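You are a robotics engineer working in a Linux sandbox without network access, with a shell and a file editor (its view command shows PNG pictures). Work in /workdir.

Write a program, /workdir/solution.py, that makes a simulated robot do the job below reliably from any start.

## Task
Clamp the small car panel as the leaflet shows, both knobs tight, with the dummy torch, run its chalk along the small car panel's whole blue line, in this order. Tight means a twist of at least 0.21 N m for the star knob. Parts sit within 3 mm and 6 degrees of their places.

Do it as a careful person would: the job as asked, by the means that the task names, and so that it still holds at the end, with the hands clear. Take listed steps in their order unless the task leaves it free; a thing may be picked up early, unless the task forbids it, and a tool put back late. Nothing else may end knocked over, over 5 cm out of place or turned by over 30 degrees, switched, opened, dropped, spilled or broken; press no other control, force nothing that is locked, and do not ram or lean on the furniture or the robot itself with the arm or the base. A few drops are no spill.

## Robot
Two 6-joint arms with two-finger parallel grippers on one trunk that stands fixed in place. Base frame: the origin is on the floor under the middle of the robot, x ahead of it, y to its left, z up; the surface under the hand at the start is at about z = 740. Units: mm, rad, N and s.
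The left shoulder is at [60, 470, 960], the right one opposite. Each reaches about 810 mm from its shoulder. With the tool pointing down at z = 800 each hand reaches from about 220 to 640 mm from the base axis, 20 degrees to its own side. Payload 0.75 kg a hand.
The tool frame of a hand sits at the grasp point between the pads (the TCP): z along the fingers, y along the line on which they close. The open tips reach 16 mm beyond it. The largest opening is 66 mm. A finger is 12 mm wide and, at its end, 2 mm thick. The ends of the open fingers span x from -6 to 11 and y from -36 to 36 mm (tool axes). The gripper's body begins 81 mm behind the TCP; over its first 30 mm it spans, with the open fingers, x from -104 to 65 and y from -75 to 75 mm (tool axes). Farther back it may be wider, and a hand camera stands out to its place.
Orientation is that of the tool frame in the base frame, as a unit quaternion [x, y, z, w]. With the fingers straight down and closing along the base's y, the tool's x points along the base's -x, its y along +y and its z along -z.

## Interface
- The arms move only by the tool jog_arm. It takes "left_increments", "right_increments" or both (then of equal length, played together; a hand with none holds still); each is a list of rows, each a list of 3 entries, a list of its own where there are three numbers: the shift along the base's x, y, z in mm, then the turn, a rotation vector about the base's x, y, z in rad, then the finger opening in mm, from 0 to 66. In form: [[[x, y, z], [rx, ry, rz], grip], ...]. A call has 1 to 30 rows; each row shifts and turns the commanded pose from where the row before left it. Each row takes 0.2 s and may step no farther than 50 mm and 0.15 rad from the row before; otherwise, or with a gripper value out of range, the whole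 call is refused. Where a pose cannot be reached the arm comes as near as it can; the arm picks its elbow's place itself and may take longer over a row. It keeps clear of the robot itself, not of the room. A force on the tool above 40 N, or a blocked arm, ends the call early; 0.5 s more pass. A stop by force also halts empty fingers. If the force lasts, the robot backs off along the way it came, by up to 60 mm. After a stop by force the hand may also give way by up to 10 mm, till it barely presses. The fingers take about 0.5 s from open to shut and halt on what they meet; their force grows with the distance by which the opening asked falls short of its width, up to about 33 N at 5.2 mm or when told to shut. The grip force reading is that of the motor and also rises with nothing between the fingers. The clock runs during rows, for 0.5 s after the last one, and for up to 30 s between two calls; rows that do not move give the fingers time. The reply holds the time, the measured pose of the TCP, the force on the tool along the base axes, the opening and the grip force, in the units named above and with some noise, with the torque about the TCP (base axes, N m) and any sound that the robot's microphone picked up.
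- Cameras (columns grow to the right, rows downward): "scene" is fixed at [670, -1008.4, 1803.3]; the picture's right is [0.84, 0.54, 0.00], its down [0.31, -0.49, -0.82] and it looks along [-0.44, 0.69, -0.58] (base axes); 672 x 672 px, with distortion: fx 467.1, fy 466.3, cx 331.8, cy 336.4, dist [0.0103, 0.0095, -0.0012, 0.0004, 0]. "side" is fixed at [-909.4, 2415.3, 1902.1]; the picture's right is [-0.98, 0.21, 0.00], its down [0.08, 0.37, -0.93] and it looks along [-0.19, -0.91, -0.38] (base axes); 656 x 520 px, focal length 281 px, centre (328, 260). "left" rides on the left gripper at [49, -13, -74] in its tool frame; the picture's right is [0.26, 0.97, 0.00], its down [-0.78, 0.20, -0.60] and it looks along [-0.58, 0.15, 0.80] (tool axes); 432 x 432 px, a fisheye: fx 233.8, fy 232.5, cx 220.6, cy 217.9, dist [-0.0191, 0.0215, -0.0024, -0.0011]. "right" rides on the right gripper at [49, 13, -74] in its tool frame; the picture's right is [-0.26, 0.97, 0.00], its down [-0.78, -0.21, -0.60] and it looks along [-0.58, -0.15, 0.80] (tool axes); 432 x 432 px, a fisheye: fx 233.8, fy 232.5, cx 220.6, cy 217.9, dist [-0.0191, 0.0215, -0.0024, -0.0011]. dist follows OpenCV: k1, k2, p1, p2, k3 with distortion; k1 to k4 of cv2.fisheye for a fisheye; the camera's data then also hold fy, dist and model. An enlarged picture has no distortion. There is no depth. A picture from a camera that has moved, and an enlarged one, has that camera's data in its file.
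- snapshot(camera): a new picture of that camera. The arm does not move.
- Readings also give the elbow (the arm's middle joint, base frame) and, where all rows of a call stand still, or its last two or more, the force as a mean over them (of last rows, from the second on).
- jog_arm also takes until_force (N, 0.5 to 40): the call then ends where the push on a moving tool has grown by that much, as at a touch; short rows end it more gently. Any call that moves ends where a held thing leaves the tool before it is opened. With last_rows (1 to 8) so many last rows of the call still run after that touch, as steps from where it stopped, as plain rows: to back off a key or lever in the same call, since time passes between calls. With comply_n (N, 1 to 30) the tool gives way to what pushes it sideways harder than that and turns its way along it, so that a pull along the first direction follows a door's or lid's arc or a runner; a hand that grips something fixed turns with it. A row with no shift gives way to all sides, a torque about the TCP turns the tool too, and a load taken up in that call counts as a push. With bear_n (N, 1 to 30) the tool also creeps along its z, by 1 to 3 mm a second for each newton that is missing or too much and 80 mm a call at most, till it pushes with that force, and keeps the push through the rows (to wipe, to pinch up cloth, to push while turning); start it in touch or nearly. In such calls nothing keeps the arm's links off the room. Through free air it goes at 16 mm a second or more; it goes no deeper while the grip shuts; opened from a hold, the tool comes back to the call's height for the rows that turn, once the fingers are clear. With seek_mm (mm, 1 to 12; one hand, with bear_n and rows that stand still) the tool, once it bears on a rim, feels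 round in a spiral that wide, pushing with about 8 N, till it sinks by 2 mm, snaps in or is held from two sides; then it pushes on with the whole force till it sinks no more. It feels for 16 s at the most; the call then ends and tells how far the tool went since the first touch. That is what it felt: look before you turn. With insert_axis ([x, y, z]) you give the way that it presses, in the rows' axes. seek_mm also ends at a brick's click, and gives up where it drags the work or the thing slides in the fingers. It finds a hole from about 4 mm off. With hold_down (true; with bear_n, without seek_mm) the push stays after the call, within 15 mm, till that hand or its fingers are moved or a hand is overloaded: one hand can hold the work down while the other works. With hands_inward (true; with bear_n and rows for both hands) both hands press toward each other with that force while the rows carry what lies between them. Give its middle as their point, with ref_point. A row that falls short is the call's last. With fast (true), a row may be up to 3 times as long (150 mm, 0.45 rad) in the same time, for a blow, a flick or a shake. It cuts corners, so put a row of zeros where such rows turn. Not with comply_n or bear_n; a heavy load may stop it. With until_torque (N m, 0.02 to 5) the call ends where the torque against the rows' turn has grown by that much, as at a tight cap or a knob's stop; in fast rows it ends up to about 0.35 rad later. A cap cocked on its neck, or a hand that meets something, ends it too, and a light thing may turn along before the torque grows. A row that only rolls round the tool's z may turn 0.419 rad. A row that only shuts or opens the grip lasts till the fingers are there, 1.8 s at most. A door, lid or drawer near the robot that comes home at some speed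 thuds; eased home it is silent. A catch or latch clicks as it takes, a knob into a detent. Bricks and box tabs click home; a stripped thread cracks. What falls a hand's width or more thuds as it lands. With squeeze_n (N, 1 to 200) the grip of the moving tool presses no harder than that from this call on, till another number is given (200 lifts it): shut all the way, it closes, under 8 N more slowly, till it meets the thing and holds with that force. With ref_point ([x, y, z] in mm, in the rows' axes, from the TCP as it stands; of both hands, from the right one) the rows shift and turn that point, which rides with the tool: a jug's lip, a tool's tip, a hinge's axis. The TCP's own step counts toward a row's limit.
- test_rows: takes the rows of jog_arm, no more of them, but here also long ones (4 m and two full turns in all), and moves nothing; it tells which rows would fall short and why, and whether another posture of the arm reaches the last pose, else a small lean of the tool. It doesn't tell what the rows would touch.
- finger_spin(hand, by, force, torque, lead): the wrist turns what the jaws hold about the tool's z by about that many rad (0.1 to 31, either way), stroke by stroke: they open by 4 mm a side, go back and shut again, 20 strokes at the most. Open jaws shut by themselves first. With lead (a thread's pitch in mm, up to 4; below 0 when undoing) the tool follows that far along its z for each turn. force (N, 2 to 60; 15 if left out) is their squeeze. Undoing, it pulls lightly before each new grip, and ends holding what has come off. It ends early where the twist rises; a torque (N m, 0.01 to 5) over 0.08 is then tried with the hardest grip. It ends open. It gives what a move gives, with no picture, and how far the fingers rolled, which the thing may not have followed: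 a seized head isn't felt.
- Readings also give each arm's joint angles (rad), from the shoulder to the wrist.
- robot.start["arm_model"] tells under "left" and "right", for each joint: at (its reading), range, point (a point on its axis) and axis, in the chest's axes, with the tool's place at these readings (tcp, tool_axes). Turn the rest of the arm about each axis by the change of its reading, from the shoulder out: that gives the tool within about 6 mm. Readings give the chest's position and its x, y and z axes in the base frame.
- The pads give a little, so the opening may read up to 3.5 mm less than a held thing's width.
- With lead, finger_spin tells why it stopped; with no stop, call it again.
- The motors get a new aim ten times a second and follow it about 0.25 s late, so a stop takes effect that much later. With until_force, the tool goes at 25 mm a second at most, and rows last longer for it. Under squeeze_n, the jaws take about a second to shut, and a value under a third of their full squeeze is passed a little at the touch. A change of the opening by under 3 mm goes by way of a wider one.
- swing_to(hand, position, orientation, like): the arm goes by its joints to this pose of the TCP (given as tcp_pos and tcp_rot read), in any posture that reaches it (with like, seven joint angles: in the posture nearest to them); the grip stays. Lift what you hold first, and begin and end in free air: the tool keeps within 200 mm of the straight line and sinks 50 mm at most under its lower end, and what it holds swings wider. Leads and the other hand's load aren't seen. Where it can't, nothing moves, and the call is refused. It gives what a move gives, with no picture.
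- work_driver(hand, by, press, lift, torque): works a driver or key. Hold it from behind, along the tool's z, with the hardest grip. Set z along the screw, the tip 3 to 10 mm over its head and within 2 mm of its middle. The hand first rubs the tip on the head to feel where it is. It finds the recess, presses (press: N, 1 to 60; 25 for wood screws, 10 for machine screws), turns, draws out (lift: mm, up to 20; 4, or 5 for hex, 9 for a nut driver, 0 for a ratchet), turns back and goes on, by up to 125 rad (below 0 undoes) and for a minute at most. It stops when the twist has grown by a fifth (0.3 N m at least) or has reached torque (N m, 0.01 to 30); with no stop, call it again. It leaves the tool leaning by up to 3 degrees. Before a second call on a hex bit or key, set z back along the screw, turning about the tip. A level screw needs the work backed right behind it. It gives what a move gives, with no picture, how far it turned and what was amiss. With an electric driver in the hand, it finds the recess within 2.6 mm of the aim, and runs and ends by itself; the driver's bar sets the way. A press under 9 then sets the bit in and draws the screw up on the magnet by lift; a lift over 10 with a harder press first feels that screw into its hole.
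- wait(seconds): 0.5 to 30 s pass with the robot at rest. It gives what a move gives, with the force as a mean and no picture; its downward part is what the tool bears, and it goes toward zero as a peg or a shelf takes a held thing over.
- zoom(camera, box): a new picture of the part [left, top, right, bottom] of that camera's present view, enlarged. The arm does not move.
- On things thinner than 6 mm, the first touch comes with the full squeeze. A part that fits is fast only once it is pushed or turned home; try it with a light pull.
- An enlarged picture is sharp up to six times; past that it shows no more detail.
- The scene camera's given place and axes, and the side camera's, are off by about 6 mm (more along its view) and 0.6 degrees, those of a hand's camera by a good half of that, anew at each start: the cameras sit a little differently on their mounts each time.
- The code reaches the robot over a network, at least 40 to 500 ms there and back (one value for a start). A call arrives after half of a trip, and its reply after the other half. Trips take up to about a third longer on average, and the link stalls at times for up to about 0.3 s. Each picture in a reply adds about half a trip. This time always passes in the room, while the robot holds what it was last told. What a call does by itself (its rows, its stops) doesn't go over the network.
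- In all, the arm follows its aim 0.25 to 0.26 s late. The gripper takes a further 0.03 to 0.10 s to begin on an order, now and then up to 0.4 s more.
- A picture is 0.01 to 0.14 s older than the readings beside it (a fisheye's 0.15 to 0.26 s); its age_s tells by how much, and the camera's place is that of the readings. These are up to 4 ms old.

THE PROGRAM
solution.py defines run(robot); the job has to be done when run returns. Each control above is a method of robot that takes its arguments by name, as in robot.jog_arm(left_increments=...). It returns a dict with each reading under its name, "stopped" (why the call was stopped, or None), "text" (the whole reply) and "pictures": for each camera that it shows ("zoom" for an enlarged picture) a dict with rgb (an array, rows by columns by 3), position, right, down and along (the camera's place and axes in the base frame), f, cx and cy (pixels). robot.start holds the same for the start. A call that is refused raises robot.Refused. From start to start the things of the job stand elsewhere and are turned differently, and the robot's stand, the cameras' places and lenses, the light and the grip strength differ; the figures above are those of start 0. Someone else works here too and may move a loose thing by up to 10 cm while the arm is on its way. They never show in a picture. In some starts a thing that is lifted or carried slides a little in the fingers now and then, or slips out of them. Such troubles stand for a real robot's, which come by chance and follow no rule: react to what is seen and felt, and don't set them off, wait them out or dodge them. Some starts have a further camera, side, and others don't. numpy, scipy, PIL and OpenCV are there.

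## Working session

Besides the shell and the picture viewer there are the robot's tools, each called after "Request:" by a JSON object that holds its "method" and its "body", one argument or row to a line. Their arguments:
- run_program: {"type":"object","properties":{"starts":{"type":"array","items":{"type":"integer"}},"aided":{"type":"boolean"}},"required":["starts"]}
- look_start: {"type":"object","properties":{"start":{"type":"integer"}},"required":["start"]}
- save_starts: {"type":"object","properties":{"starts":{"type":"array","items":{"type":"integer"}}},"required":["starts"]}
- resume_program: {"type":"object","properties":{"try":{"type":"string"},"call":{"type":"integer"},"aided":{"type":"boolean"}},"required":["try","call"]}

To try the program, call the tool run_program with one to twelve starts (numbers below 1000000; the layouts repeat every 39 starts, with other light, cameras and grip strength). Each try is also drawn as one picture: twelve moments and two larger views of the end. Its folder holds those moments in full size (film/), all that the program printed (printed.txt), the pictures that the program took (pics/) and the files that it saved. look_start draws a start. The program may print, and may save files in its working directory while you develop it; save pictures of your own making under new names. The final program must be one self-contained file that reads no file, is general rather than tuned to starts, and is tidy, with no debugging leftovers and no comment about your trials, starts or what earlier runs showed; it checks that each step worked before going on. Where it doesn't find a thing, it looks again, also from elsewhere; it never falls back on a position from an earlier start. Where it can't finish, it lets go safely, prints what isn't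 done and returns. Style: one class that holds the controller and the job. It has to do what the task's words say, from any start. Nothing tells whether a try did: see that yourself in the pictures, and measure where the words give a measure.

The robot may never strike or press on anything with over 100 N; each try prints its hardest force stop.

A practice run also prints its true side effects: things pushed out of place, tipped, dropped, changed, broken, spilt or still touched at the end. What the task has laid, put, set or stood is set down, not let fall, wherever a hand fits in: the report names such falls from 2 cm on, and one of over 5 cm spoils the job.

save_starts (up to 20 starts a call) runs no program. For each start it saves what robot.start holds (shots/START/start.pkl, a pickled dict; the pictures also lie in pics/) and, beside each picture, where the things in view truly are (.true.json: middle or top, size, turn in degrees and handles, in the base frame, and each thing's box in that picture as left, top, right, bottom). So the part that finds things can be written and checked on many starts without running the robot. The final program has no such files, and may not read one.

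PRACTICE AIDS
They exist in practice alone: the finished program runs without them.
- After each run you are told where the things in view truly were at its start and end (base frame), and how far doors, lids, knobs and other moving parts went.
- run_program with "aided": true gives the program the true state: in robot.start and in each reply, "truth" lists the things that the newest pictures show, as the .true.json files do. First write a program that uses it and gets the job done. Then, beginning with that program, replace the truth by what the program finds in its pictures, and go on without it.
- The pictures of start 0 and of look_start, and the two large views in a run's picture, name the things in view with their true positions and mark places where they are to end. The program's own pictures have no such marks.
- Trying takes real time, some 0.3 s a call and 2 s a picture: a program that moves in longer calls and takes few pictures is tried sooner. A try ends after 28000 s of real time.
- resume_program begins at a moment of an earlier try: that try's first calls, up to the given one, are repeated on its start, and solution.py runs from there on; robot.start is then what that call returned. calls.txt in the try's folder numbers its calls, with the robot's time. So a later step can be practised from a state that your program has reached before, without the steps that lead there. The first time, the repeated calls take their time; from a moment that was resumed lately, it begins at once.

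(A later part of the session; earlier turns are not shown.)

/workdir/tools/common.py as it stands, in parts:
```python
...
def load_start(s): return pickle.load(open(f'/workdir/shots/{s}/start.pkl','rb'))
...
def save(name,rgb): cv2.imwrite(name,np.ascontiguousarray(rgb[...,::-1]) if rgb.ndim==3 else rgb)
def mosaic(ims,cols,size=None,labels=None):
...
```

Request:
{"method": "run_program", "body": {
  "starts": [0],
  "aided": true
}}

```text
start 0: the program ran to its end; ended at 45 s after 53 calls; force stops 0; side effects: none; picture: runs/003_start0/film.png
truly, at the start (base frame, mm): trim jig middle [505.0, -5.0, 777.0], turned -94.0 degrees; jig rail middle [409.0, 393.0, 756.0], turned -90.0 degrees; locating pin middle [411.0, 263.0, 763.0], turned 70.0 degrees; jig rail middle [408.0, 318.0, 756.0], turned -90.0 degrees; locating pin middle [335.0, 198.0, 763.0], turned -71.0 degrees; small car panel middle [556.0, 322.0, 771.0], turned -90.0 degrees; jig strap middle [396.0, -266.0, 751.0], turned 17.0 degrees; jig strap middle [315.0, 37.0, 746.0], turned 146.0 degrees; thrust collar middle [313.0, -321.0, 744.0], turned 66.0 degrees; thrust collar middle [511.0, -417.0, 744.0], turned -10.0 degrees; star knob middle [519.0, -294.0, 756.0], turned -26.0 degrees; star knob middle [582.0, -387.0, 752.0], turned 77.0 degrees; dummy torch middle [581.0, -318.0, 810.0], turned -90.0 degrees; blue clamp tray middle [497.0, -277.0, 772.0], turned -90.0 degrees; blue panel tray middle [456.0, 322.0, 749.0], turned -90.0 degrees
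truly, at the end (base frame, mm): trim jig middle [505.0, -5.0, 777.0], turned -94.0 degrees; jig rail middle [409.0, 393.0, 756.0], turned -90.0 degrees; locating pin middle [411.0, 263.0, 763.0], turned 70.0 degrees; jig rail middle [408.0, 318.0, 756.0], turned -90.0 degrees; locating pin middle [335.0, 198.0, 763.0], turned -71.0 degrees; small car panel middle [556.0, 322.0, 771.0], turned -90.0 degrees; jig strap middle [396.0, -266.0, 751.0], turned 17.0 degrees; jig strap middle [315.0, 37.0, 746.0], turned 146.0 degrees; thrust collar middle [313.0, -321.0, 744.0], turned 66.0 degrees; thrust collar middle [511.0, -417.0, 744.0], turned -10.0 degrees; star knob middle [519.0, -294.0, 756.0], turned -26.0 degrees; star knob middle [582.0, -387.0, 752.0], turned 77.0 degrees; dummy torch middle [581.0, -318.0, 810.0], turned -90.0 degrees; blue panel tray middle [456.0, 322.0, 749.0], turned -90.0 degrees; blue clamp tray middle [497.0, -277.0, 772.0], turned -90.0 degrees; jig leaflet middle [758.0, -100.0, 873.0], turned -86.0 degrees
.0, 22.0, 8.0], 'yaw': -10.0, 'tilt': 0, 'foot_top_z': [740.0, 748.0]}, {'name': 'star knob', 'centre': [519.0, -294.0, 756.0], 'size': [33.0, 33.0, 23.0], 'yaw': -26.0, 'tilt': 0, 'foot_top_z': [745.0, 768.0]}, {'name': 'star knob', 'centre': [582.0, -387.0, 752.0], 'size': [33.0, 33.0, 23.0], 'yaw': 77.0, 'tilt': 6, 'foot_top_z': [739.0, 766.0]}, {'name': 'dummy torch', 'centre': [581.0, -318.0, 810.0], 'size': [25.0, 25.0, 130.0], 'yaw': -90.0, 'tilt': 1, 'foot_top_z': [745.0, 875.0]}, {'name': 'blue panel tray', 'centre': [456.0, 322.0, 749.0], 'size': [280.0, 320.0, 19.0], 'yaw': -90.0, 'tilt': 0, 'foot_top_z': [740.0, 759.0]}, {'name': 'blue clamp tray', 'centre': [497.0, -277.0, 772.0], 'size': [190.0, 270.0, 65.0], 'yaw':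 -90.0, 'tilt': 0, 'foot_top_z': [740.0, 805.0]}, {'name': 'jig leaflet', 'centre': [758.0, -100.0, 873.0], 'size': [420.0, 193.0, 265.0], 'yaw': -86.0, 'tilt': 0, 'foot_top_z': [740.0, 1005.0]}]
(100, -30, 20) (0, -0.4, 0) -> 43.6 [459.0, 60.7, 983.0] [0.002, 0.999, 0.008, 0.038] [-2.5, 2.4, 0.0] [0.82, 0.958, 0.0, 0.281, -0.07, 1.862, 0.796] None [] 0.79
1.0831549167633057
0.5797996520996094
1.64 times; it has an f, cx and cy of its own
{'position': array([ 404.8,   47. , 1054.4]), 'right': array([-0.25,  0.97, -0.01]), 'down': array([0.72, 0.2 , 0.66]), 'along': array([ 0.64,  0.16, -0.75]), 'f': 383.7, 'cx': 217.2, 'cy': 210.8, 'age_s': 0.217}
0.5491068363189697
3.87 times; it has an f, cx and cy of its own
{'position': array([ 404.8,   47. , 1054.4]), 'right': array([-0.25,  0.97, -0.01]), 'down': array([0.72, 0.2 , 0.66]), 'along': array([ 0.64,  0.16, -0.75]), 'f': 904.7, 'cx': 392.3, 'cy': 381.8, 'age_s': 0.247}
0.5988898277282715
3.88 times; it has an f, cx and cy of its own
{'position': array([ 404.8,   47. , 1054.4]), 'right': array([-0.25,  0.97, -0.01]), 'down': array([0.72, 0.2 , 0.66]), 'along': array([ 0.64,  0.16, -0.75]), 'f': 907.9, 'cx': 44.2, 'cy': 382.1, 'age_s': 0.23}
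0.500770092010498
3.85 times; it has an f, cx and cy of its own
{'position': array([ 404.8,   47. , 1054.4]), 'right': array([-0.25,  0.97, -0.01]), 'down': array([0.72, 0.2 , 0.66]), 'along': array([ 0.64,  0.16, -0.75]), 'f': 899.5, 'cx': 392.3, 'cy': 32.0, 'age_s': 0.227}
0.5301914215087891
3.85 times; it has an f, cx and cy of its own
{'position': array([ 404.8,   47. , 1054.4]), 'right': array([-0.25,  0.97, -0.01]), 'down': array([0.72, 0.2 , 0.66]), 'along': array([ 0.64,  0.16, -0.75]), 'f': 900.5, 'cx': 44.6, 'cy': 32.0, 'age_s': 0.22}
```

```bash
cd /workdir; cut -c1-260 runs/003_start0/printed.txt | head -85; ls runs/003_start0 runs/003_start0/pics
```

```text
/workdir/runs/003_start0 ['.link', 'solution.py', 'printed.txt', 'pics'] 2
[{'name': 'trim jig', 'centre': [505.0, -5.0, 777.0], 'size': [300.0, 210.0, 73.0], 'yaw': -94.0, 'tilt': 0, 'foot_top_z': [740.0, 813.0]}, {'name': 'jig rail', 'centre': [409.0, 393.0, 756.0], 'size': [30.0, 178.0, 22.0], 'yaw': -90.0, 'tilt': 0, 'foot_top_z'
(0, 0, 0) (0, 0, 0) -> 0.8 [283.5, 56.2, 1059.8] [0.003, 1.0, 0.009, -0.005] [1.5, -2.2, 1.4] [1.075, 0.429, 0.0, 0.969, 0.002, 1.765, 1.07] None [] 0.44
time: 0.8
left_tcp_pos: [283.5, 56.2, 1059.8]
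left_tcp_rot: [0.003, 1.0, 0.009, -0.005]
left_ft_force: [1.5, -2.2, 1.4]
left_mean force: [0.87, -1.59, 0.89]
left_ft_torque: [0.02, 0.05, -0.04]
left_width: 66.2
left_grasp_force: 0.1
left_joint angles: [1.075, 0.429, 0.0, 0.969, 0.002, 1.765, 1.07]
left_elbow: [145.5, 312.0, 1208.0]
right_tcp_pos: [342.3, -239.7, 1072.4]
right_tcp_rot: [-0.002, 1.0, -0.008, -0.009]
right_ft_force: [-1.6, -0.2, -0.6]
right_mean force: [-1.16, -0.99, -0.82]
right_ft_torque: [0.05, -0.02, 0.01]
right_width: 66.1
right_grasp_force: 0.0
right_joint angles: [0.684, 0.031, 0.0, 1.492, 0.0, 1.642, 0.681]
right_elbow: [114.8, -426.6, 1259.7]
left joints allow a turn about the tool's z of: [4.014, -1.92]
chest position: [0.1, -0.0, 960.1]
chest axes: [[1.0, 0.0, 0.0], [0.0, 1.0, 0.0], [0.0, 0.0, 1.0]]
['stopped', 'text', 'time', 'left_tcp_pos', 'left_tcp_rot', 'left_ft_force', 'left_mean force', 'left_ft_torque', 'left_width', 'left_grasp_force', 'left_joint angles', 'left_elbow', 'right_tcp_pos', 'right_tcp_rot', 'right_ft_force', 'right_mean force', 'righ
(0, 0, 0) (0, 0, 0) -> 1.7 [283.5, 56.2, 1059.7] [0.003, 1.0, 0.01, -0.005] [1.6, -2.5, 1.0] [1.075, 0.429, 0.0, 0.969, 0.002, 1.765, 1.07] None [] 0.39
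(200, 0, -100) (0, 0, 0) -> 3.8 [438.9, 57.6, 982.9] [0.0, 1.0, 0.005, -0.004] [-4.4, 2.3, -0.7] [0.827, 0.944, 0.0, 0.307, 0.002, 1.906, 0.827] None [] 0.98
(0, 0, 0) (0, 0, 0) -> 4.7 [438.2, 58.1, 980.6] [0.0, 1.0, 0.008, -0.007] [-2.8, 3.2, -0.5] [0.827, 0.951, 0.0, 0.298, 0.002, 1.913, 0.827] None [] 0.42
(0, 0, 0) (0, 0, 0) -> 6.3 [438.3, 58.0, 980.8] [0.0, 1.0, 0.007, -0.007] [-3.4, 3.0, -0.7] [0.827, 0.951, 0.0, 0.297, 0.0, 1.913, 0.827] None [] 0.66
(1, 0, 0) (0, 0, 0) -> 7.2 [438.4, 58.0, 980.8] [0.0, 1.0, 0.007, -0.007] [-2.7, 2.7, -0.6] [0.827, 0.951, 0.0, 0.297, 0.0, 1.913, 0.827] None [] 1.08
(1, 0, 0) (0, 0, 0) -> 8.1 [438.4, 58.0, 980.8] [0.001, 1.0, 0.007, -0.007] [-3.1, 3.5, -0.1] [0.827, 0.951, 0.0, 0.297, 0.0, 1.913, 0.826] None [] 0.47
(1, 0, 0) (0, 0, 0) -> 9.0 [438.5, 58.0, 980.8] [0.001, 1.0, 0.007, -0.007] [-3.3, 2.7, -0.3] [0.827, 0.951, 0.0, 0.297, 0.0, 1.913, 0.826] None [] 0.36
(1, 0, 0) (0, 0, 0) -> 9.9 [438.7, 57.9, 980.6] [0.002, 1.0, 0.007, -0.007] [-3.0, 2.4, -0.2] [0.827, 0.96, 0.0, 0.281, 0.0, 1.92, 0.824] None [] 0.44
(1, 0, 0) (0, 0, 0) -> 10.8 [439.1, 57.9, 980.6] [0.002, 1.0, 0.007, -0.007] [-2.8, 3.4, -0.7] [0.827, 0.962, 0.0, 0.278, 0.0, 1.922, 0.824] None [] 0.35
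(1, 0, 0) (0, 0, 0) -> 11.7 [439.9, 57.7, 978.8] [0.002, 1.0, 0.007, -0.007] [0.4, -2.7, 0.8] [0.826, 0.96, 0.0, 0.288, 0.0, 1.913, 0.82] None [] 0.37
(1, 0, 0) (0, 0, 0) -> 12.6 [440.2, 59.3, 979.8] [0.002, 1.0, 0.007, -0.007] [-2.9, 2.0, -0.3] [0.824, 0.96, 0.0, 0.284, 0.0, 1.918, 0.819] None [] 0.79
(1, 0, 0) (0, 0, 0) -> 13.4 [441.0, 59.3, 979.8] [0.002, 1.0, 0.007, -0.007] [-2.7, 2.0, -0.3] [0.822, 0.965, 0.0, 0.274, 0.0, 1.922, 0.819] None [] 0.35
(-1, 0, 0) (0, 0, 0) -> 14.3 [440.9, 59.7, 979.4] [0.002, 1.0, 0.008, -0.008] [-2.6, 1.9, -0.2] [0.822, 0.967, 0.0, 0.271, 0.0, 1.927, 0.819] None [] 0.35
(-1, 0, 0) (0, 0, 0) -> 15.2 [440.9, 59.7, 979.4] [0.002, 1.0, 0.008, -0.008] [-1.4, 1.3, 0.3] [0.822, 0.963, 0.0, 0.278, 0.0, 1.922, 0.819] None [] 0.33
(-1, 0, 0) (0, 0, 0) -> 16.1 [441.5, 59.0, 977.0] [0.002, 1.0, 0.008, -0.008] [2.4, -1.5, 1.1] [0.822, 0.963, 0.0, 0.286, 0.0, 1.913, 0.819] None [] 0.38
(-1, 0, 0) (0, 0, 0) -> 17.1 [441.1, 59.7, 970.0] [0.002, 1.0, 0.012, -0.011] [4.1, -4.1, 0.3] [0.822, 0.942, 0.0, 0.351, 0.0, 1.88, 0.819] None [] 0.29
(-1, 0, 0) (0, 0, 0) -> 18.2 [440.5, 60.1, 968.7] [0.002, 1.0, 0.014, -0.013] [5.3, -6.0, 1.1] [0.822, 0.946, 0.0, 0.351, 0.0, 1.883, 0.819] None [] 0.86
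(-1, 0, 0) (0, 0, 0) -> 19.1 [440.0, 60.6, 967.7] [0.002, 1.0, 0.015, -0.014] [6.5, -7.2, 0.7] [0.822, 0.93, 0.0, 0.384, 0.0, 1.868, 0.819] None [] 0.36
(-1, 0, 0) (0, 0, 0) -> 20.0 [439.5, 61.0, 968.0] [0.002, 1.0, 0.014, -0.013] [6.3, -6.3, 1.2] [0.822, 0.918, 0.0, 0.408, 0.0, 1.854, 0.819] None [] 0.26
(-1, 0, 0) (0, 0, 0) -> 20.8 [438.7, 61.9, 968.0] [0.002, 1.0, 0.015, -0.014] [4.9, -4.7, 0.4] [0.822, 0.906, 0.0, 0.431, 0.0, 1.845, 0.819] None [] 0.37
(0, 1, 0) (0, 0, 0) -> 21.8 [438.3, 62.2, 968.3] [0.002, 1.0, 0.015, -0.013] [6.7, -7.9, 1.5] [0.824, 0.899, 0.0, 0.443, 0.0, 1.84, 0.819] None [] 0.39
(0, 1, 0) (0, 0, 0) -> 22.7 [437.9, 62.4, 968.6] [0.002, 1.0, 0.014, -0.013] [7.7, -8.0, 1.3] [0.824, 0.89, 0.0, 0.461, 0.0, 1.831, 0.819] None [] 0.5
(0, 1, 0) (0, 0, 0) -> 23.6 [437.5, 62.8, 968.8] [0.002, 1.0, 0.014, -0.013] [6.6, -8.1, 0.9] [0.824, 0.885, 0.0, 0.469, 0.0, 1.827, 0.819] None [] 0.8
(0, 1, 0) (0, 0, 0) -> 24.5 [436.7, 63.4, 967.8] [0.002, 1.0, 0.015, -0.014] [6.4, -7.3, 1.4] [0.824, 0.878, 0.0, 0.485, 0.0, 1.819, 0.819] None [] 0.44
(0, 1, 0) (0, 0, 0) -> 25.5 [436.5, 63.6, 968.7] [0.002, 1.0, 0.014, -0.013] [7.1, -8.5, 0.9] [0.824, 0.869, 0.0, 0.499, 0.0, 1.812, 0.819] None [] 0.4
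(0, 1, 0) (0, 0, 0) -> 26.3 [436.2, 64.2, 968.2] [0.002, 1.0, 0.014, -0.013] [7.4, -7.6, 1.4] [0.824, 0.866, 0.0, 0.508, 0.0, 1.808, 0.819] None [] 0.37
(0, 1, 0) (0, 0, 0) -> 27.2 [435.5, 65.2, 968.1] [0.002, 1.0, 0.015, -0.013] [7.7, -8.3, 1.5] [0.824, 0.853, 0.0, 0.532, 0.0, 1.796, 0.819] None [] 0.42
(0, 1, 0) (0, 0, 0) -> 28.1 [435.3, 65.4, 968.4] [0.002, 1.0, 0.015, -0.013] [7.4, -8.5, 2.4] [0.824, 0.852, 0.0, 0.534, 0.0, 1.796, 0.819] None [] 0.37
(0, 0, 1) (0, 0, 0) -> 29.0 [435.3, 65.5, 968.8] [0.002, 1.0, 0.014, -0.013] [6.6, -7.4, 1.6] [0.824, 0.85, 0.0, 0.536, 0.0, 1.796, 0.819] None [] 0.8
(0, 0, 1) (0, 0, 0) -> 29.9 [434.4, 66.6, 969.1] [0.002, 1.0, 0.017, -0.015] [0.7, -1.2, -1.4] [0.822, 0.848, 0.0, 0.538, 0.0, 1.801, 0.819] None [] 0.47
(0, 0, 1) (0, 0, 0) -> 30.7 [433.8, 67.0, 969.7] [0.002, 1.0, 0.017, -0.016] [-0.3, -0.1, -1.8] [0.822, 0.848, 0.0, 0.536, 0.0, 1.805, 0.819] None [] 0.43
(0, 0, 1) (0, 0, 0) -> 31.6 [433.9, 67.1, 970.1] [0.002, 1.0, 0.017, -0.016] [1.8, -1.6, -1.0] [0.822, 0.848, 0.0, 0.536, 0.0, 1.805, 0.819] None [] 0.36
(0, 0, 1) (0, 0, 0) -> 32.5 [434.2, 67.2, 973.4] [0.002, 1.0, 0.016, -0.015] [-0.3, 0.6, -1.6] [0.822, 0.846, 0.0, 0.529, 0.0, 1.812, 0.819] None [] 0.32
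(0, 0, 1) (0, 0, 0) -> 33.4 [434.2, 67.0, 979.8] [0.002, 1.0, 0.012, -0.011] [-3.4, 3.9, -1.2] [0.822, 0.843, 0.0, 0.511, 0.0, 1.82, 0.819] None [] 0.35
(0, 0, 1) (0, 0, 0) -> 34.2 [433.9, 67.4, 980.8] [0.002, 1.0, 0.012, -0.011] [-2.6, 3.7, -2.6] [0.822, 0.843, 0.0, 0.508, 0.0, 1.826, 0.819] None [] 1.0
(0, 0, 1) (0, 0, 0) -> 35.1 [434.3, 66.9, 986.6] [0.002, 1.0, 0.009, -0.008] [-6.5, 6.0, -2.8] [0.822, 0.841, 0.0, 0.492, 0.0, 1.833, 0.819] None [] 0.38
(0, 0, -1) (0, 0, 0) -> 36.0 [434.8, 66.6, 987.7] [0.002, 1.0, 0.008, -0.007] [-7.1, 6.9, -1.6] [0.822, 0.841, 0.0, 0.487, 0.0, 1.834, 0.819] None [] 0.36
(0, 0, -1) (0, 0, 0) -> 36.9 [435.4, 65.9, 984.6] [0.002, 1.0, 0.008, -0.007] [2.2, -3.4, 2.2] [0.822, 0.845, 0.0, 0.49, 0.0, 1.826, 0.819] None [] 0.39
(0, 0, -1) (0, 0, 0) -> 37.8 [435.8, 65.7, 982.0] [0.002, 1.0, 0.009, -0.008] [3.6, -3.5, 1.7] [0.822, 0.846, 0.0, 0.497, 0.0, 1.822, 0.819] None [] 0.38
(0, 0, -1) (0, 0, 0) -> 38.6 [435.8, 65.7, 981.6] [0.002, 1.0, 0.009, -0.008] [3.1, -4.9, 0.4] [0.822, 0.846, 0.0, 0.499, 0.0, 1.82, 0.819] None [] 0.38
(0, 0, -1) (0, 0, 0) -> 39.5 [435.6, 65.9, 978.5] [0.002, 1.0, 0.01, -0.009] [4.2, -5.0, 1.0] [0.822, 0.846, 0.0, 0.508, 0.0, 1.813, 0.819] None [] 0.85
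(0, 0, -1) (0, 0, 0) -> 40.4 [435.8, 65.8, 976.4] [0.002, 1.0, 0.01, -0.01] [6.0, -6.1, 1.5] [0.822, 0.848, 0.0, 0.515, 0.0, 1.81, 0.819] None [] 0.52
(0, 0, -1) (0, 0, 0) -> 41.2 [435.3, 66.6, 970.1] [0.002, 1.0, 0.015, -0.013] [8.1, -8.7, 1.9] [0.822, 0.846, 0.0, 0.538, 0.0, 1.796, 0.817] None [] 0.41
(0, 0, -1) (0, 0, 0) -> 42.1 [435.3, 66.7, 970.0] [0.002, 1.0, 0.014, -0.013] [7.5, -7.8, 0.8] [0.822, 0.845, 0.0, 0.543, 0.0, 1.794, 0.817] None [] 0.42
0.7174661159515381
taken ['stopped', 'text', 'taken', 'truth', 'pictures']
{'position': array([ 388.5,   51.8, 1044.4]), 'right': array([-0.25,  0.97,  0.03]), 'down': array([0.79, 0.19, 0.58]), 'along': array([ 0.56,  0.17, -0.81]), 'f': 233.8, 'cx': 220.6, 'cy': 217.9, 'fy': 232.5, 'dist': array([-0.02,  0.02, -0.  , -0.  ]), 'mode
[{'name': 'trim jig', 'centre': [505.0, -5.0, 777.0], 'size': [300.0, 210.0, 73.0], 'yaw': -94.0, 'tilt': 0, 'foot_top_z': [740.0, 813.0]}, {'name': 'jig rail', 'centre': [409.0, 393.0, 756.0], 'size': [30.0, 178.0, 22.0], 'yaw': -90.0, 'tilt': 0, 'foot_top_z'
(100, -30, 20) (0, -0.4, 0) -> 43.6 [459.0, 60.7, 983.0] [0.002, 0.999, 0.008, 0.038] [-2.5, 2.4, 0.0] [0.82, 0.958, 0.0, 0.281, -0.07, 1.862, 0.796] None [] 0.79
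1.0831549167633057
0.5797996520996094
1.64 times; it has an f, cx and cy of its own
{'position': array([ 404.8,   47. , 1054.4]), 'right': array([-0.25,  0.97, -0.01]), 'down': array([0.72, 0.2 , 0.66]), 'along': array([ 0.64,  0.16, -0.75]), 'f': 383.7, 'cx': 217.2, 'cy': 210.8, 'age_s': 0.217}
0.5491068363189697
3.87 times; it has an f, cx and cy of its own
{'position': array([ 404.8,   47. , 1054.4]), 'right': array([-0.25,  0.97, -0.01]), 'down': array([0.72, 0.2 , 0.66]), 'along': array([ 0.64,  0.16, -0.75]), 'f': 904.7, 'cx': 392.3, 'cy': 381.8, 'age_s': 0.247}
0.5988898277282715
3.88 times; it has an f, cx and cy of its own
{'position': array([ 404.8,   47. , 1054.4]), 'right': array([-0.25,  0.97, -0.01]), 'down': array([0.72, 0.2 , 0.66]), 'along': array([ 0.64,  0.16, -0.75]), 'f': 907.9, 'cx': 44.2, 'cy': 382.1, 'age_s': 0.23}
runs/003_start0:
calls.txt
film
film.png
pics
printed.txt
solution.py

runs/003_start0/pics:
000_left.json
000_left.png
000_right.json
000_right.png
000_scene.json
000_scene.png
000_side.json
000_side.png
053_left.json
053_left.png
056_left.json
056_left.png
057_zoom.json
057_zoom.png
058_zoom.json
058_zoom.png
059_zoom.json
059_zoom.png
060_zoom.json
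060_zoom.png
061_zoom.json
061_zoom.png
```

```bash
cd /workdir; cat runs/003_start0/pics/061_zoom.json; python3 - <<'EOF'
import sys; sys.path.insert(0,'tools')
from common import *
ims=[cv2.imread(f)[...,::-1] for f in sorted(glob.glob('runs/003_start0/pics/0[56]*.png'))[1:]]
save('tmp/a.png',mosaic(ims,3))
for s in range(0,20,4):
    m=load_start(s)['arm_model']
    for h in m:
        p=np.array(m[h]['point']); print(s,h,np.round(np.linalg.norm(np.diff(np.vstack([p,m[h]['tcp']]),axis=0),axis=1),1), m[h]['at'])
EOF
```

```text
{"position": [404.8, 47.0, 1054.4], "right": [-0.2538, 0.9672, -0.012], "down": [0.7235, 0.1982, 0.6614], "along": [0.642, 0.1592, -0.75], "f": 900.5, "cx": 44.6, "cy": 32.0, "age_s": 0.22}0 left [ 48.1   0.  305.8 200.   99.9 104.7  95. ] [1.07477, 0.42918, 0.0, 0.96883, 0.00122, 1.76627, 1.06954]
0 right [ 48.    0.  305.8 200.  100.  104.7  95. ] [0.68452, 0.03194, 0.0, 1.49173, 0.00052, 1.63939, 0.6805]
4 left [ 48.    0.  305.8 200.  100.  104.7  95. ] [0.94702, 0.49393, 0.0, 1.19799, 0.00105, 1.47411, 0.94318]
4 right [ 48.1   0.  305.8 200.  100.  104.7  95. ] [0.87755, 0.13247, 0.0, 1.45944, 0.00122, 1.568, 0.87214]
8 left [ 48.    0.  305.9 199.9 100.  104.7  95. ] [1.05296, 0.27698, 0.0, 1.20428, 0.00087, 1.68128, 1.04894]
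8 right [ 48.1   0.  305.8 200.  100.  104.7  95. ] [0.91036, 0.30718, 0.0, 1.29015, -0.0007, 1.56347, 0.906]
12 left [ 48.    0.  305.9 199.9 100.  104.7  95. ] [0.90303, 0.28239, 0.0, 1.31615, 0.0, 1.56713, 0.89919]
12 right [ 48.1   0.  305.9 200.  100.  104.7  95. ] [0.71698, 0.16493, 0.0, 1.46363, 0.0007, 1.531, 0.71017]
16 left [ 48.1   0.  305.9 200.  100.  104.7  95. ] [1.06762, 0.36861, 0.0, 1.10357, 0.00087, 1.6914, 1.06273]
16 right [ 48.    0.  305.8 200.   99.9 104.7  95. ] [0.43179, -0.08639, 0.0, 1.69646, 0.0, 1.5509, 0.42848]
```

View /workdir/tmp/a.png

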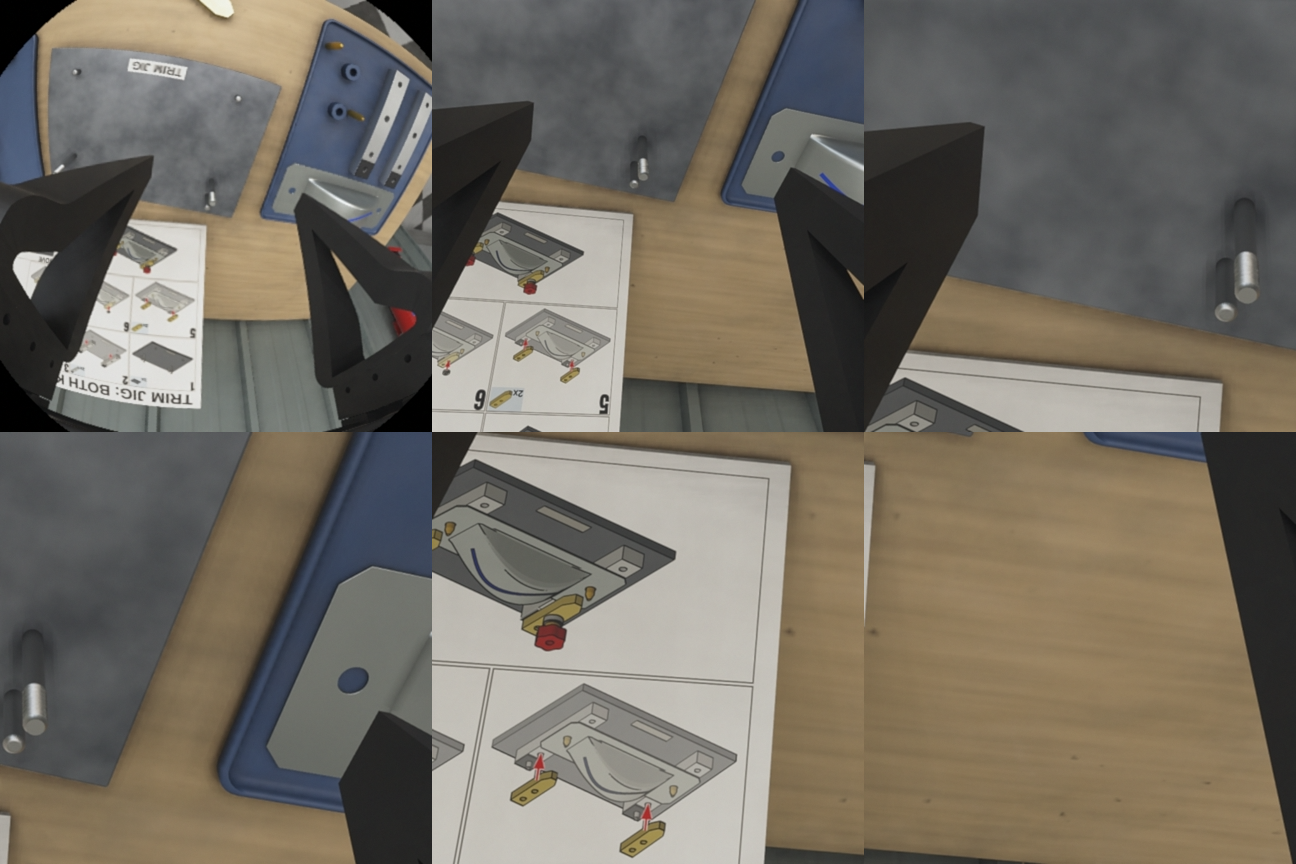

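```bash
cd /workdir; mkdir -p dev; cat > dev/kin.py <<'EOF'
import numpy as np
from scipy.spatial.transform import Rotation as Rot
np.set_printoptions(precision=2,suppress=True,linewidth=200)
def rv(v): return Rot.from_rotvec(np.asarray(v,float)).as_matrix()
def logr(R): return Rot.from_matrix(R).as_rotvec()
def Rz(a): c,s=np.cos(a),np.sin(a); return np.array([[c,-s,0],[s,c,0],[0,0,1.]])
def Ry(a): c,s=np.cos(a),np.sin(a); return np.array([[c,0,s],[0,1.,0],[-s,0,c]])
def Rx(a): c,s=np.cos(a),np.sin(a); return np.array([[1.,0,0],[0,c,-s],[0,s,c]])
def pose(p=(0,0,0),R=np.eye(3)):
    T=np.eye(4);T[:3,:3]=R;T[:3,3]=p;return T
def inv(T): return pose(-T[:3,:3].T@T[:3,3],T[:3,:3].T)
def app(T,P): return np.asarray(P)@T[:3,:3].T+T[:3,3]
L1,L2,L3,OFF=305.85,300.0,199.7,0.196
SH={'left':np.array([60,470,960.]),'right':np.array([60,-470,960.])}
SG={'left':-1,'right':1}
def fk(h,q):
    s=SG[h]; A=Rz(s*q[0])
    e=SH[h]+A@Ry(q[1]+OFF)[:,2]*L1
    F=A@Ry(q[1]+q[3]); w=e+F[:,2]*L2
    R=F@Rz(s*q[4])@Ry(q[5])@Rz(s*q[6])
    return pose(w+R[:,2]*L3,R)
def ik(h,T):
    s=SG[h]; w=T[:3,3]-T[:3,2]*L3-SH[h]; d=np.linalg.norm(w)
    if d>L1+L2: return None
    a=np.arctan2(w[1],w[0]); bend=np.arccos((d*d-L1*L1-L2*L2)/(2*L1*L2))
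    up=np.arctan2(np.hypot(w[0],w[1]),w[2])-np.arctan2(L2*np.sin(bend),L1+L2*np.cos(bend))
    M=(Rz(a)@Ry(up+bend)).T@T[:3,:3]
    return np.array([s*a,up-OFF,0,bend+OFF,s*np.arctan2(M[1,2],M[0,2]),np.arccos(np.clip(M[2,2],-1,1)),s*np.arctan2(M[2,1],-M[2,0])])
DOWN=np.diag([-1.,1,-1])
def aim(h,p,tilt,roll=0):
    """tool at p leaning outward from the shoulder by tilt, rolled about its axis"""
    a=np.arctan2(p[1]-SH[h][1],p[0]-SH[h][0])
    return pose(p,Rz(a)@Ry(np.pi-tilt)@Rz(roll))
class Bot:
    def __init__(s,robot):
        s.r=robot; s.o=dict(robot.start); s.g={h:66 for h in SH}; s.cmd={h:s.tcp(h) for h in SH}
    def tcp(s,h): return pose(s.o[h+'_tcp_pos'],Rot.from_quat(s.o[h+'_tcp_rot']).as_matrix())
    def q(s,h): return np.array(s.o[h+'_joint angles'])
    def rows(s,h,rows,**kw):
        for i in range(0,len(rows),30):
            o=s.r.jog_arm(**{h+'_increments':[[list(map(float,a)),list(map(float,b)),float(g)] for a,b,g in rows[i:i+30]]},**kw); s.o.update(o)
            for a,b,g in rows[i:i+30]: s.cmd[h]=pose(s.cmd[h][:3,3]+a,rv(b)@s.cmd[h][:3,:3])
            if o['stopped']: print('STOP',o['stopped']); s.cmd[h]=s.tcp(h); break
        return o
    def go(s,h,T,g=None,step=40,still=0,**kw):
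        if g is not None: s.g[h]=g
        q0=ik(h,s.cmd[h]); q1=ik(h,T)
        assert q1 is not None
        n=1
        while True:
            Ts=[s.cmd[h]]+[fk(h,q0+(q1-q0)*k/n) for k in range(1,n+1)]
            rows=[(b[:3,3]-a[:3,3],logr(b[:3,:3]@a[:3,:3].T),s.g[h]) for a,b in zip(Ts,Ts[1:])]
            if all(np.linalg.norm(a)<step and np.linalg.norm(b)<0.145 for a,b,_ in rows): break
            n+=1
        return s.rows(h,rows+[(np.zeros(3),np.zeros(3),s.g[h])]*still,**kw)
    def jog(s,h,d,r=(0,0,0),n=1,still=0,g=None,**kw):
        if g is not None: s.g[h]=g
        return s.rows(h,[(np.array(d,float)/n,np.array(r,float)/n,s.g[h])]*n+[(np.zeros(3),np.zeros(3),s.g[h])]*still,**kw)
    def show(s,h,tag=''):
        T=s.tcp(h);C=s.cmd[h]
        print(tag,'t',s.o['time'],'p',T[:3,3],'err',T[:3,3]-C[:3,3],'dq(mrad)',np.round((s.q(h)-ik(h,C))*1000)[[0,1,3,4,5,6]],'F',s.o[h+'_ft_force'],'w',s.o[h+'_width'])
EOF
python3 - <<'EOF'
import sys; sys.path[:0]=['tools','dev']
from common import *; from kin import *
for s in (0,5):
  d=load_start(s)
  for h in SH:
    m=d['arm_model'][h]; T=fk(h,m['at']); print(T[:3,3]-m['tcp']-[0,0,960], np.abs(T[:3,:3].T-np.array(m['tool_axes'])).max(), np.abs(ik(h,T)-m['at']).max())
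EOF
cat > solution.py <<'EOF'
import sys; sys.path.insert(0,'/workdir/dev')
from kin import *
def run(robot):
    b=Bot(robot); h='left'
    b.go(h,aim(h,np.array([500,100,860.]),0.35)); b.show(h,'go')
    b.jog(h,(0,0,0));b.show(h,'0')
    b.jog(h,(0,0,0),n=10);b.show(h,'0')
    rad=np.array([440,-370,0.]);rad/=np.linalg.norm(rad);tan=np.array([-rad[1],rad[0],0])
    for name,d in (('rad',rad),('tan',tan),('z',np.array([0,0,1.]))):
        for sg in (1,-1):
            for i in range(9): b.jog(h,d*sg);b.show(h,f'{name}{sg:+d}')
    for d in ((30,0,0),(-30,0,0),(0,30,0),(0,-30,0),(0,0,30),(0,0,-30)):
        b.jog(h,d,n=3);b.show(h,d)
        b.jog(h,(0,0,0),n=3);b.show(h,'0')
EOF
```

```text
[-0.02 -0.07  0.03] 0.000767820514981388 5.551115123125783e-16
[-0.08  0.05  0.02] 0.0008380219429549936 6.661338147750939e-16
[-0.1  -0.04  0.08] 0.0008871684042895791 2.220446049250313e-16
[-0.07  0.03  0.05] 0.0008892651342668444 4.440892098500626e-16
```

Request:
{"method": "run_program", "body": {
  "starts": [0]
}}

```text
start 0: the program ran to its end; ended at 69 s after 69 calls; force stops 0; side effects: none; picture: runs/004_start0/film.png
truly, at the start (base frame, mm): trim jig middle [505.0, -5.0, 777.0], turned -94.0 degrees; jig rail middle [409.0, 393.0, 756.0], turned -90.0 degrees; locating pin middle [411.0, 263.0, 763.0], turned 70.0 degrees; jig rail middle [408.0, 318.0, 756.0], turned -90.0 degrees; locating pin middle [335.0, 198.0, 763.0], turned -71.0 degrees; small car panel middle [556.0, 322.0, 771.0], turned -90.0 degrees; jig strap middle [396.0, -266.0, 751.0], turned 17.0 degrees; jig strap middle [315.0, 37.0, 746.0], turned 146.0 degrees; thrust collar middle [313.0, -321.0, 744.0], turned 66.0 degrees; thrust collar middle [511.0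, -417.0, 744.0], turned -10.0 degrees; star knob middle [519.0, -294.0, 756.0], turned -26.0 degrees; star knob middle [582.0, -387.0, 752.0], turned 77.0 degrees; dummy torch middle [581.0, -318.0, 810.0], turned -90.0 degrees; blue clamp tray middle [497.0, -277.0, 772.0], turned -90.0 degrees; blue panel tray middle [456.0, 322.0, 749.0], turned -90.0 degrees
truly, at the end (base frame, mm): trim jig middle [505.0, -5.0, 777.0], turned -94.0 degrees; jig rail middle [409.0, 393.0, 756.0], turned -90.0 degrees; locating pin middle [411.0, 263.0, 763.0], turned 70.0 degrees; jig rail middle [408.0, 318.0, 756.0], turned -90.0 degrees; locating pin middle [335.0, 198.0, 763.0], turned -71.0 degrees; small car panel middle [556.0, 322.0, 771.0], turned -90.0 degrees; jig strap middle [396.0, -266.0, 751.0], turned 17.0 degrees; jig strap middle [315.0, 37.0, 746.0], turned 146.0 degrees; thrust collar middle [313.0, -321.0, 744.0], turned 66.0 degrees; thrust collar middle [511.0, -417.0, 744.0], turned -10.0 degrees; star knob middle [519.0, -294.0, 756.0], turned -26.0 degrees; star knob middle [582.0, -387.0, 752.0], turned 77.0 degrees; dummy torch middle [581.0, -318.0, 810.0], turned -90.0 degrees; blue panel tray middle [456.0, 322.0, 749.0], turned -90.0 degrees; jig leaflet middle [758.0, -100.0, 873.0], turned -86.0 degrees; blue clamp tray middle [497.0, -277.0, 772.0], turned -90.0 degrees
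 w 66.2
z-1 t 47.1 p [495.2 106.8 853.3] err [ -4.8   6.8 -13.7] dq(mrad) [-11.  16.  12.  31.  15. -33.] F [1.5, -1.9, -2.5] w 66.2
z-1 t 48.0 p [495.4 106.6 853.7] err [ -4.6   6.6 -12.3] dq(mrad) [-11.  13.  10.  31.  17. -33.] F [1.0, -0.4, -0.6] w 66.2
z-1 t 48.8 p [496.2 105.7 854.1] err [ -3.8   5.7 -10.9] dq(mrad) [-11.  11.   9.  31.  15. -33.] F [2.0, -1.5, -1.1] w 66.2
z-1 t 49.7 p [496.4 105.6 854.3] err [-3.6  5.6 -9.7] dq(mrad) [-11.  10.   8.  31.  17. -33.] F [2.9, -1.3, -1.4] w 66.2
z-1 t 50.6 p [497.  105.3 854.7] err [-3.   5.3 -8.3] dq(mrad) [-11.   9.   7.  31.  15. -33.] F [2.1, -3.0, -0.3] w 66.2
z-1 t 51.5 p [497.2 105.  854.9] err [-2.8  5.  -7.1] dq(mrad) [-11.   7.   6.  31.  15. -33.] F [2.5, -2.4, -0.4] w 66.2
z-1 t 52.3 p [497.3 104.8 855. ] err [-2.7  4.8 -6. ] dq(mrad) [-11.   6.   5.  31.  16. -33.] F [1.2, -1.2, 0.3] w 66.2
z-1 t 53.2 p [497.6 104.5 854.6] err [-2.4  4.5 -5.4] dq(mrad) [-11.   5.   6.  31.  15. -33.] F [4.4, -3.4, -0.8] w 66.2
(30, 0, 0) t 54.5 p [523.6 103.3 859.1] err [-6.4  3.3 -0.9] dq(mrad) [ -5. -13.  23.  26.  11. -21.] F [-5.0, 3.8, 0.7] w 66.2
0 t 55.7 p [523.9 103.2 859. ] err [-6.1  3.2 -1. ] dq(mrad) [ -5. -11.  21.  26.  13. -21.] F [-4.9, 3.3, 0.9] w 66.2
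(-30, 0, 0) t 57.0 p [497.4 106.  848.8] err [ -2.6   6.  -11.2] dq(mrad) [-13.  16.   4.  33.  15. -37.] F [5.6, -3.6, -1.6] w 66.2
0 t 58.3 p [497.1 106.2 848.9] err [ -2.9   6.2 -11.1] dq(mrad) [-13.  14.   7.  33.  15. -37.] F [4.4, -4.7, -1.9] w 66.2
(0, 30, 0) t 59.6 p [494.7 132.2 849.5] err [ -5.3   2.2 -10.5] dq(mrad) [ -4.  15.   3.  28.  17. -26.] F [4.7, -4.5, -1.4] w 66.2
0 t 60.9 p [494.5 132.4 849.5] err [ -5.5   2.4 -10.5] dq(mrad) [ -4.  15.   3.  29.  17. -26.] F [3.8, -3.8, -1.5] w 66.2
(0, -30, 0) t 62.1 p [497.  106.2 858.4] err [-3.   6.2 -1.6] dq(mrad) [-13.  -9.  20.  33.   8. -37.] F [-3.7, 4.2, 0.5] w 66.2
0 t 63.4 p [497.2 106.  858.4] err [-2.8  6.  -1.6] dq(mrad) [-13.  -9.  18.  33.  10. -37.] F [-4.2, 3.7, 1.0] w 66.2
(0, 0, 30) t 64.7 p [495.5 107.4 873.3] err [ -4.5   7.4 -16.7] dq(mrad) [-13.  19.  16.  30.  12. -31.] F [1.2, 0.0, -2.5] w 66.2
0 t 66.0 p [495.6 107.2 873.8] err [ -4.4   7.2 -16.2] dq(mrad) [-13.  19.  16.  30.  12. -31.] F [0.1, -0.1, -3.2] w 66.2
(0, 0, -30) t 67.2 p [499.8 104.2 864.3] err [-0.2  4.2  4.3] dq(mrad) [-13. -12.   4.  30.  15. -30.] F [0.2, -0.4, 1.6] w 66.2
0 t 68.5 p [499.7 104.2 863.9] err [-0.3  4.2  3.9] dq(mrad) [-13. -10.   6.  30.  15. -30.] F [0.3, -0.1, 1.5] w 66.2
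```

```bash
cd /workdir; head -50 runs/004_start0/printed.txt | sed 's/ w 66.*//'
```

```text
go t 2.2 p [498.6 101.9 862.7] err [-1.4  1.9  2.7] dq(mrad) [ -8.  -5.  -3.  31.  20. -23.] F [0.7, -1.3, 1.6]
0 t 3.1 p [498.6 101.6 862.4] err [-1.4  1.6  2.4] dq(mrad) [ -8.  -3.  -3.  33.  18. -26.] F [0.8, -1.2, 1.6]
0 t 5.8 p [498.2 101.7 861.9] err [-1.8  1.7  1.9] dq(mrad) [-10.  -3.  -1.  33.  18. -26.] F [-0.2, -0.5, 1.1]
rad+1 t 6.7 p [498.  101.9 860.5] err [-2.77  2.54  0.5 ] dq(mrad) [-10.  -6.   5.  33.  17. -26.] F [-2.7, 1.7, 0.6]
rad+1 t 7.5 p [497.4 102.4 859.1] err [-4.13  3.69 -0.9 ] dq(mrad) [-10.  -7.  11.  33.  16. -26.] F [-3.7, 3.5, 0.1]
rad+1 t 8.4 p [497.3 102.5 858.8] err [-5.    4.43 -1.2 ] dq(mrad) [-10.  -9.  15.  33.  16. -26.] F [-4.6, 3.5, 1.0]
rad+1 t 9.3 p [498.1 101.8 858.4] err [-4.96  4.37 -1.6 ] dq(mrad) [-10.  -9.  17.  33.  14. -26.] F [-4.2, 3.5, 0.6]
rad+1 t 10.2 p [498.9 101.2 857.9] err [-4.93  4.42 -2.1 ] dq(mrad) [-10.  -7.  16.  33.  15. -26.] F [-4.1, 3.8, 0.6]
rad+1 t 11.0 p [499.9 100.4 858.6] err [-4.69  4.26 -1.4 ] dq(mrad) [-10.  -7.  15.  33.  15. -26.] F [-4.4, 4.1, 0.6]
rad+1 t 11.9 p [500.9  99.8 858. ] err [-4.46  4.31 -2.  ] dq(mrad) [-10.  -7.  13.  33.  14. -26.] F [-5.8, 4.2, -0.1]
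rad+1 t 12.8 p [501.9  98.8 858.4] err [-4.22  3.95 -1.6 ] dq(mrad) [-10.  -7.  12.  33.  16. -26.] F [-4.5, 3.5, 0.8]
rad+1 t 13.7 p [502.6  98.3 859.1] err [-4.29  4.09 -0.9 ] dq(mrad) [-10.  -7.  11.  33.  19. -28.] F [-5.5, 3.6, -0.2]
rad-1 t 14.6 p [503.2  97.7 859.3] err [-2.92  2.85 -0.7 ] dq(mrad) [-10.  -4.   3.  33.  18. -28.] F [1.1, -1.2, 0.9]
rad-1 t 15.5 p [503.   97.6 858.8] err [-2.36  2.11 -1.2 ] dq(mrad) [-10.  -0.  -1.  33.  19. -28.] F [1.9, -2.4, 1.0]
rad-1 t 16.4 p [501.9  98.9 856.1] err [-2.69  2.76 -3.9 ] dq(mrad) [-10.   5.   1.  33.  17. -28.] F [2.5, -2.7, 0.8]
rad-1 t 17.2 p [500.9  99.6 854.7] err [-2.93  2.82 -5.3 ] dq(mrad) [-10.   9.  -2.  33.  18. -28.] F [3.1, -2.7, -0.5]
rad-1 t 18.1 p [499.8 100.6 852.6] err [-3.26  3.17 -7.4 ] dq(mrad) [-10.  10.  -1.  33.  20. -28.] F [4.5, -3.4, -1.5]
rad-1 t 19.0 p [499.  101.1 851.1] err [-3.3   3.03 -8.9 ] dq(mrad) [-10.  13.  -2.  33.  21. -28.] F [3.5, -3.6, -0.7]
rad-1 t 19.9 p [498.  101.9 849.6] err [ -3.53   3.19 -10.4 ] dq(mrad) [-10.  17.  -3.  33.  19. -28.] F [5.3, -3.7, -1.3]
rad-1 t 20.8 p [496.6 103.  848. ] err [ -4.17   3.64 -12.  ] dq(mrad) [-10.  19.  -0.  33.  21. -28.] F [5.5, -4.4, -1.3]
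rad-1 t 21.8 p [496.1 103.7 848.3] err [ -3.9   3.7 -11.7] dq(mrad) [-10.  21.  -3.  33.  22. -28.] F [5.9, -5.5, -2.0]
tan+1 t 22.7 p [496.1 103.7 848.6] err [ -4.54   2.93 -11.4 ] dq(mrad) [ -8.  19.  -1.  32.  22. -28.] F [4.2, -4.6, -1.1]
tan+1 t 23.6 p [495.3 104.1 847.9] err [ -5.99   2.57 -12.1 ] dq(mrad) [ -6.  17.   2.  33.  18. -28.] F [4.7, -5.2, -1.3]
tan+1 t 24.5 p [495.8 103.9 848.3] err [ -6.13   1.6  -11.7 ] dq(mrad) [ -4.  16.   4.  32.  15. -26.] F [3.9, -4.0, -2.1]
tan+1 t 25.4 p [495.7 104.2 847.9] err [ -6.87   1.14 -12.1 ] dq(mrad) [ -2.  15.   7.  31.  13. -23.] F [5.1, -4.6, -1.6]
tan+1 t 26.2 p [496.5 105.4 848.1] err [ -6.72   1.57 -11.9 ] dq(mrad) [ -1.  15.   7.  30.  12. -23.] F [5.5, -4.4, -1.4]
tan+1 t 27.1 p [497.  106.2 848.4] err [ -6.86   1.61 -11.6 ] dq(mrad) [ -1.  13.   9.  29.  12. -23.] F [2.5, -2.8, -1.1]
tan+1 t 28.0 p [497.5 107.  848.5] err [ -7.01   1.64 -11.5 ] dq(mrad) [ -1.  13.   9.  29.  12. -23.] F [2.0, -1.6, -0.7]
tan+1 t 28.8 p [498.4 107.8 848.4] err [ -6.75   1.68 -11.6 ] dq(mrad) [ -2.  13.   9.  28.  12. -24.] F [2.7, -2.1, -1.6]
tan+1 t 29.7 p [499.3 108.9 848.7] err [ -6.49   2.01 -11.3 ] dq(mrad) [ -2.  13.   9.  29.  12. -25.] F [1.9, -1.8, -1.1]
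tan-1 t 30.6 p [499.3 108.9 848.8] err [ -5.85   2.78 -11.2 ] dq(mrad) [ -4.  13.   9.  30.  12. -27.] F [4.0, -3.6, -1.5]
tan-1 t 31.4 p [499.3 109.  848.9] err [ -5.21   3.64 -11.1 ] dq(mrad) [ -6.  13.   9.  31.  13. -30.] F [1.3, -1.1, -1.7]
tan-1 t 32.3 p [499.3 109.  849.1] err [ -4.56   4.41 -10.9 ] dq(mrad) [ -8.  11.   9.  31.  13. -32.] F [2.8, -1.9, -0.2]
tan-1 t 33.2 p [499.4 108.8 849.4] err [ -3.82   4.97 -10.6 ] dq(mrad) [-10.  11.   9.  32.  12. -35.] F [4.7, -2.4, -1.8]
tan-1 t 34.0 p [499.4 108.8 849.5] err [ -3.17   5.74 -10.5 ] dq(mrad) [-12.  11.   9.  33.  12. -35.] F [2.2, -1.7, -1.3]
tan-1 t 34.9 p [499.3 108.6 849.6] err [ -2.63   6.3  -10.4 ] dq(mrad) [-14.  12.   9.  32.  12. -35.] F [2.3, -1.1, -1.4]
tan-1 t 35.8 p [499.  108.3 849.7] err [ -2.29   6.77 -10.3 ] dq(mrad) [-14.  12.   9.  33.  12. -37.] F [2.3, -1.1, -2.0]
tan-1 t 36.6 p [497.5 106.9 849.8] err [ -3.14   6.13 -10.2 ] dq(mrad) [-13.  12.   9.  32.  13. -35.] F [-0.2, 0.5, -0.7]
tan-1 t 37.5 p [497.5 106.4 850.1] err [-2.5  6.4 -9.9] dq(mrad) [-15.  12.   9.  33.  12. -35.] F [2.8, -2.3, -0.4]
z+1 t 38.4 p [497.1 106.2 850.1] err [ -2.9   6.2 -10.9] dq(mrad) [-13.  13.  10.  31.  11. -33.] F [3.0, -2.3, -0.7]
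z+1 t 39.3 p [496.6 106.5 850. ] err [ -3.4   6.5 -12. ] dq(mrad) [-13.  12.  11.  31.  12. -33.] F [0.8, -1.4, -2.8]
z+1 t 40.1 p [496.  106.7 850.1] err [ -4.    6.7 -12.9] dq(mrad) [-13.  14.  12.  31.  13. -33.] F [0.3, 0.1, -2.5]
z+1 t 41.0 p [495.9 106.7 850.3] err [ -4.1   6.7 -13.7] dq(mrad) [-13.  15.  11.  31.  10. -33.] F [1.4, -0.6, -2.2]
z+1 t 41.9 p [495.7 106.9 850.4] err [ -4.3   6.9 -14.6] dq(mrad) [-13.  16.  12.  31.  12. -33.] F [1.2, -1.0, -1.4]
z+1 t 42.8 p [495.3 107.1 850.8] err [ -4.7   7.1 -15.2] dq(mrad) [-13.  17.  12.  31.  14. -33.] F [-0.5, -0.2, -2.0]
z+1 t 43.6 p [495.2 107.  851.2] err [ -4.8   7.  -15.8] dq(mrad) [-13.  18.  14.  31.  14. -33.] F [0.5, -0.9, -2.7]
z+1 t 44.5 p [495.3 107.2 851.6] err [ -4.7   7.2 -16.4] dq(mrad) [-13.  19.  15.  31.  11. -33.] F [0.7, -0.1, -3.1]
z+1 t 45.4 p [494.9 107.1 852.4] err [ -5.1   7.1 -16.6] dq(mrad) [-13.  19.  14.  31.  12. -33.] F [1.0, 0.0, -2.7]
z-1 t 46.2 p [495.  106.9 852.8] err [ -5.    6.9 -15.2] dq(mrad) [-13.  17.  13.  31.  14. -33.] F [0.8, -0.6, -2.7]
z-1 t 47.1 p [495.2 106.8 853.3] err [ -4.8   6.8 -13.7] dq(mrad) [-11.  16.  12.  31.  15. -33.] F [1.5, -1.9, -2.5]
```

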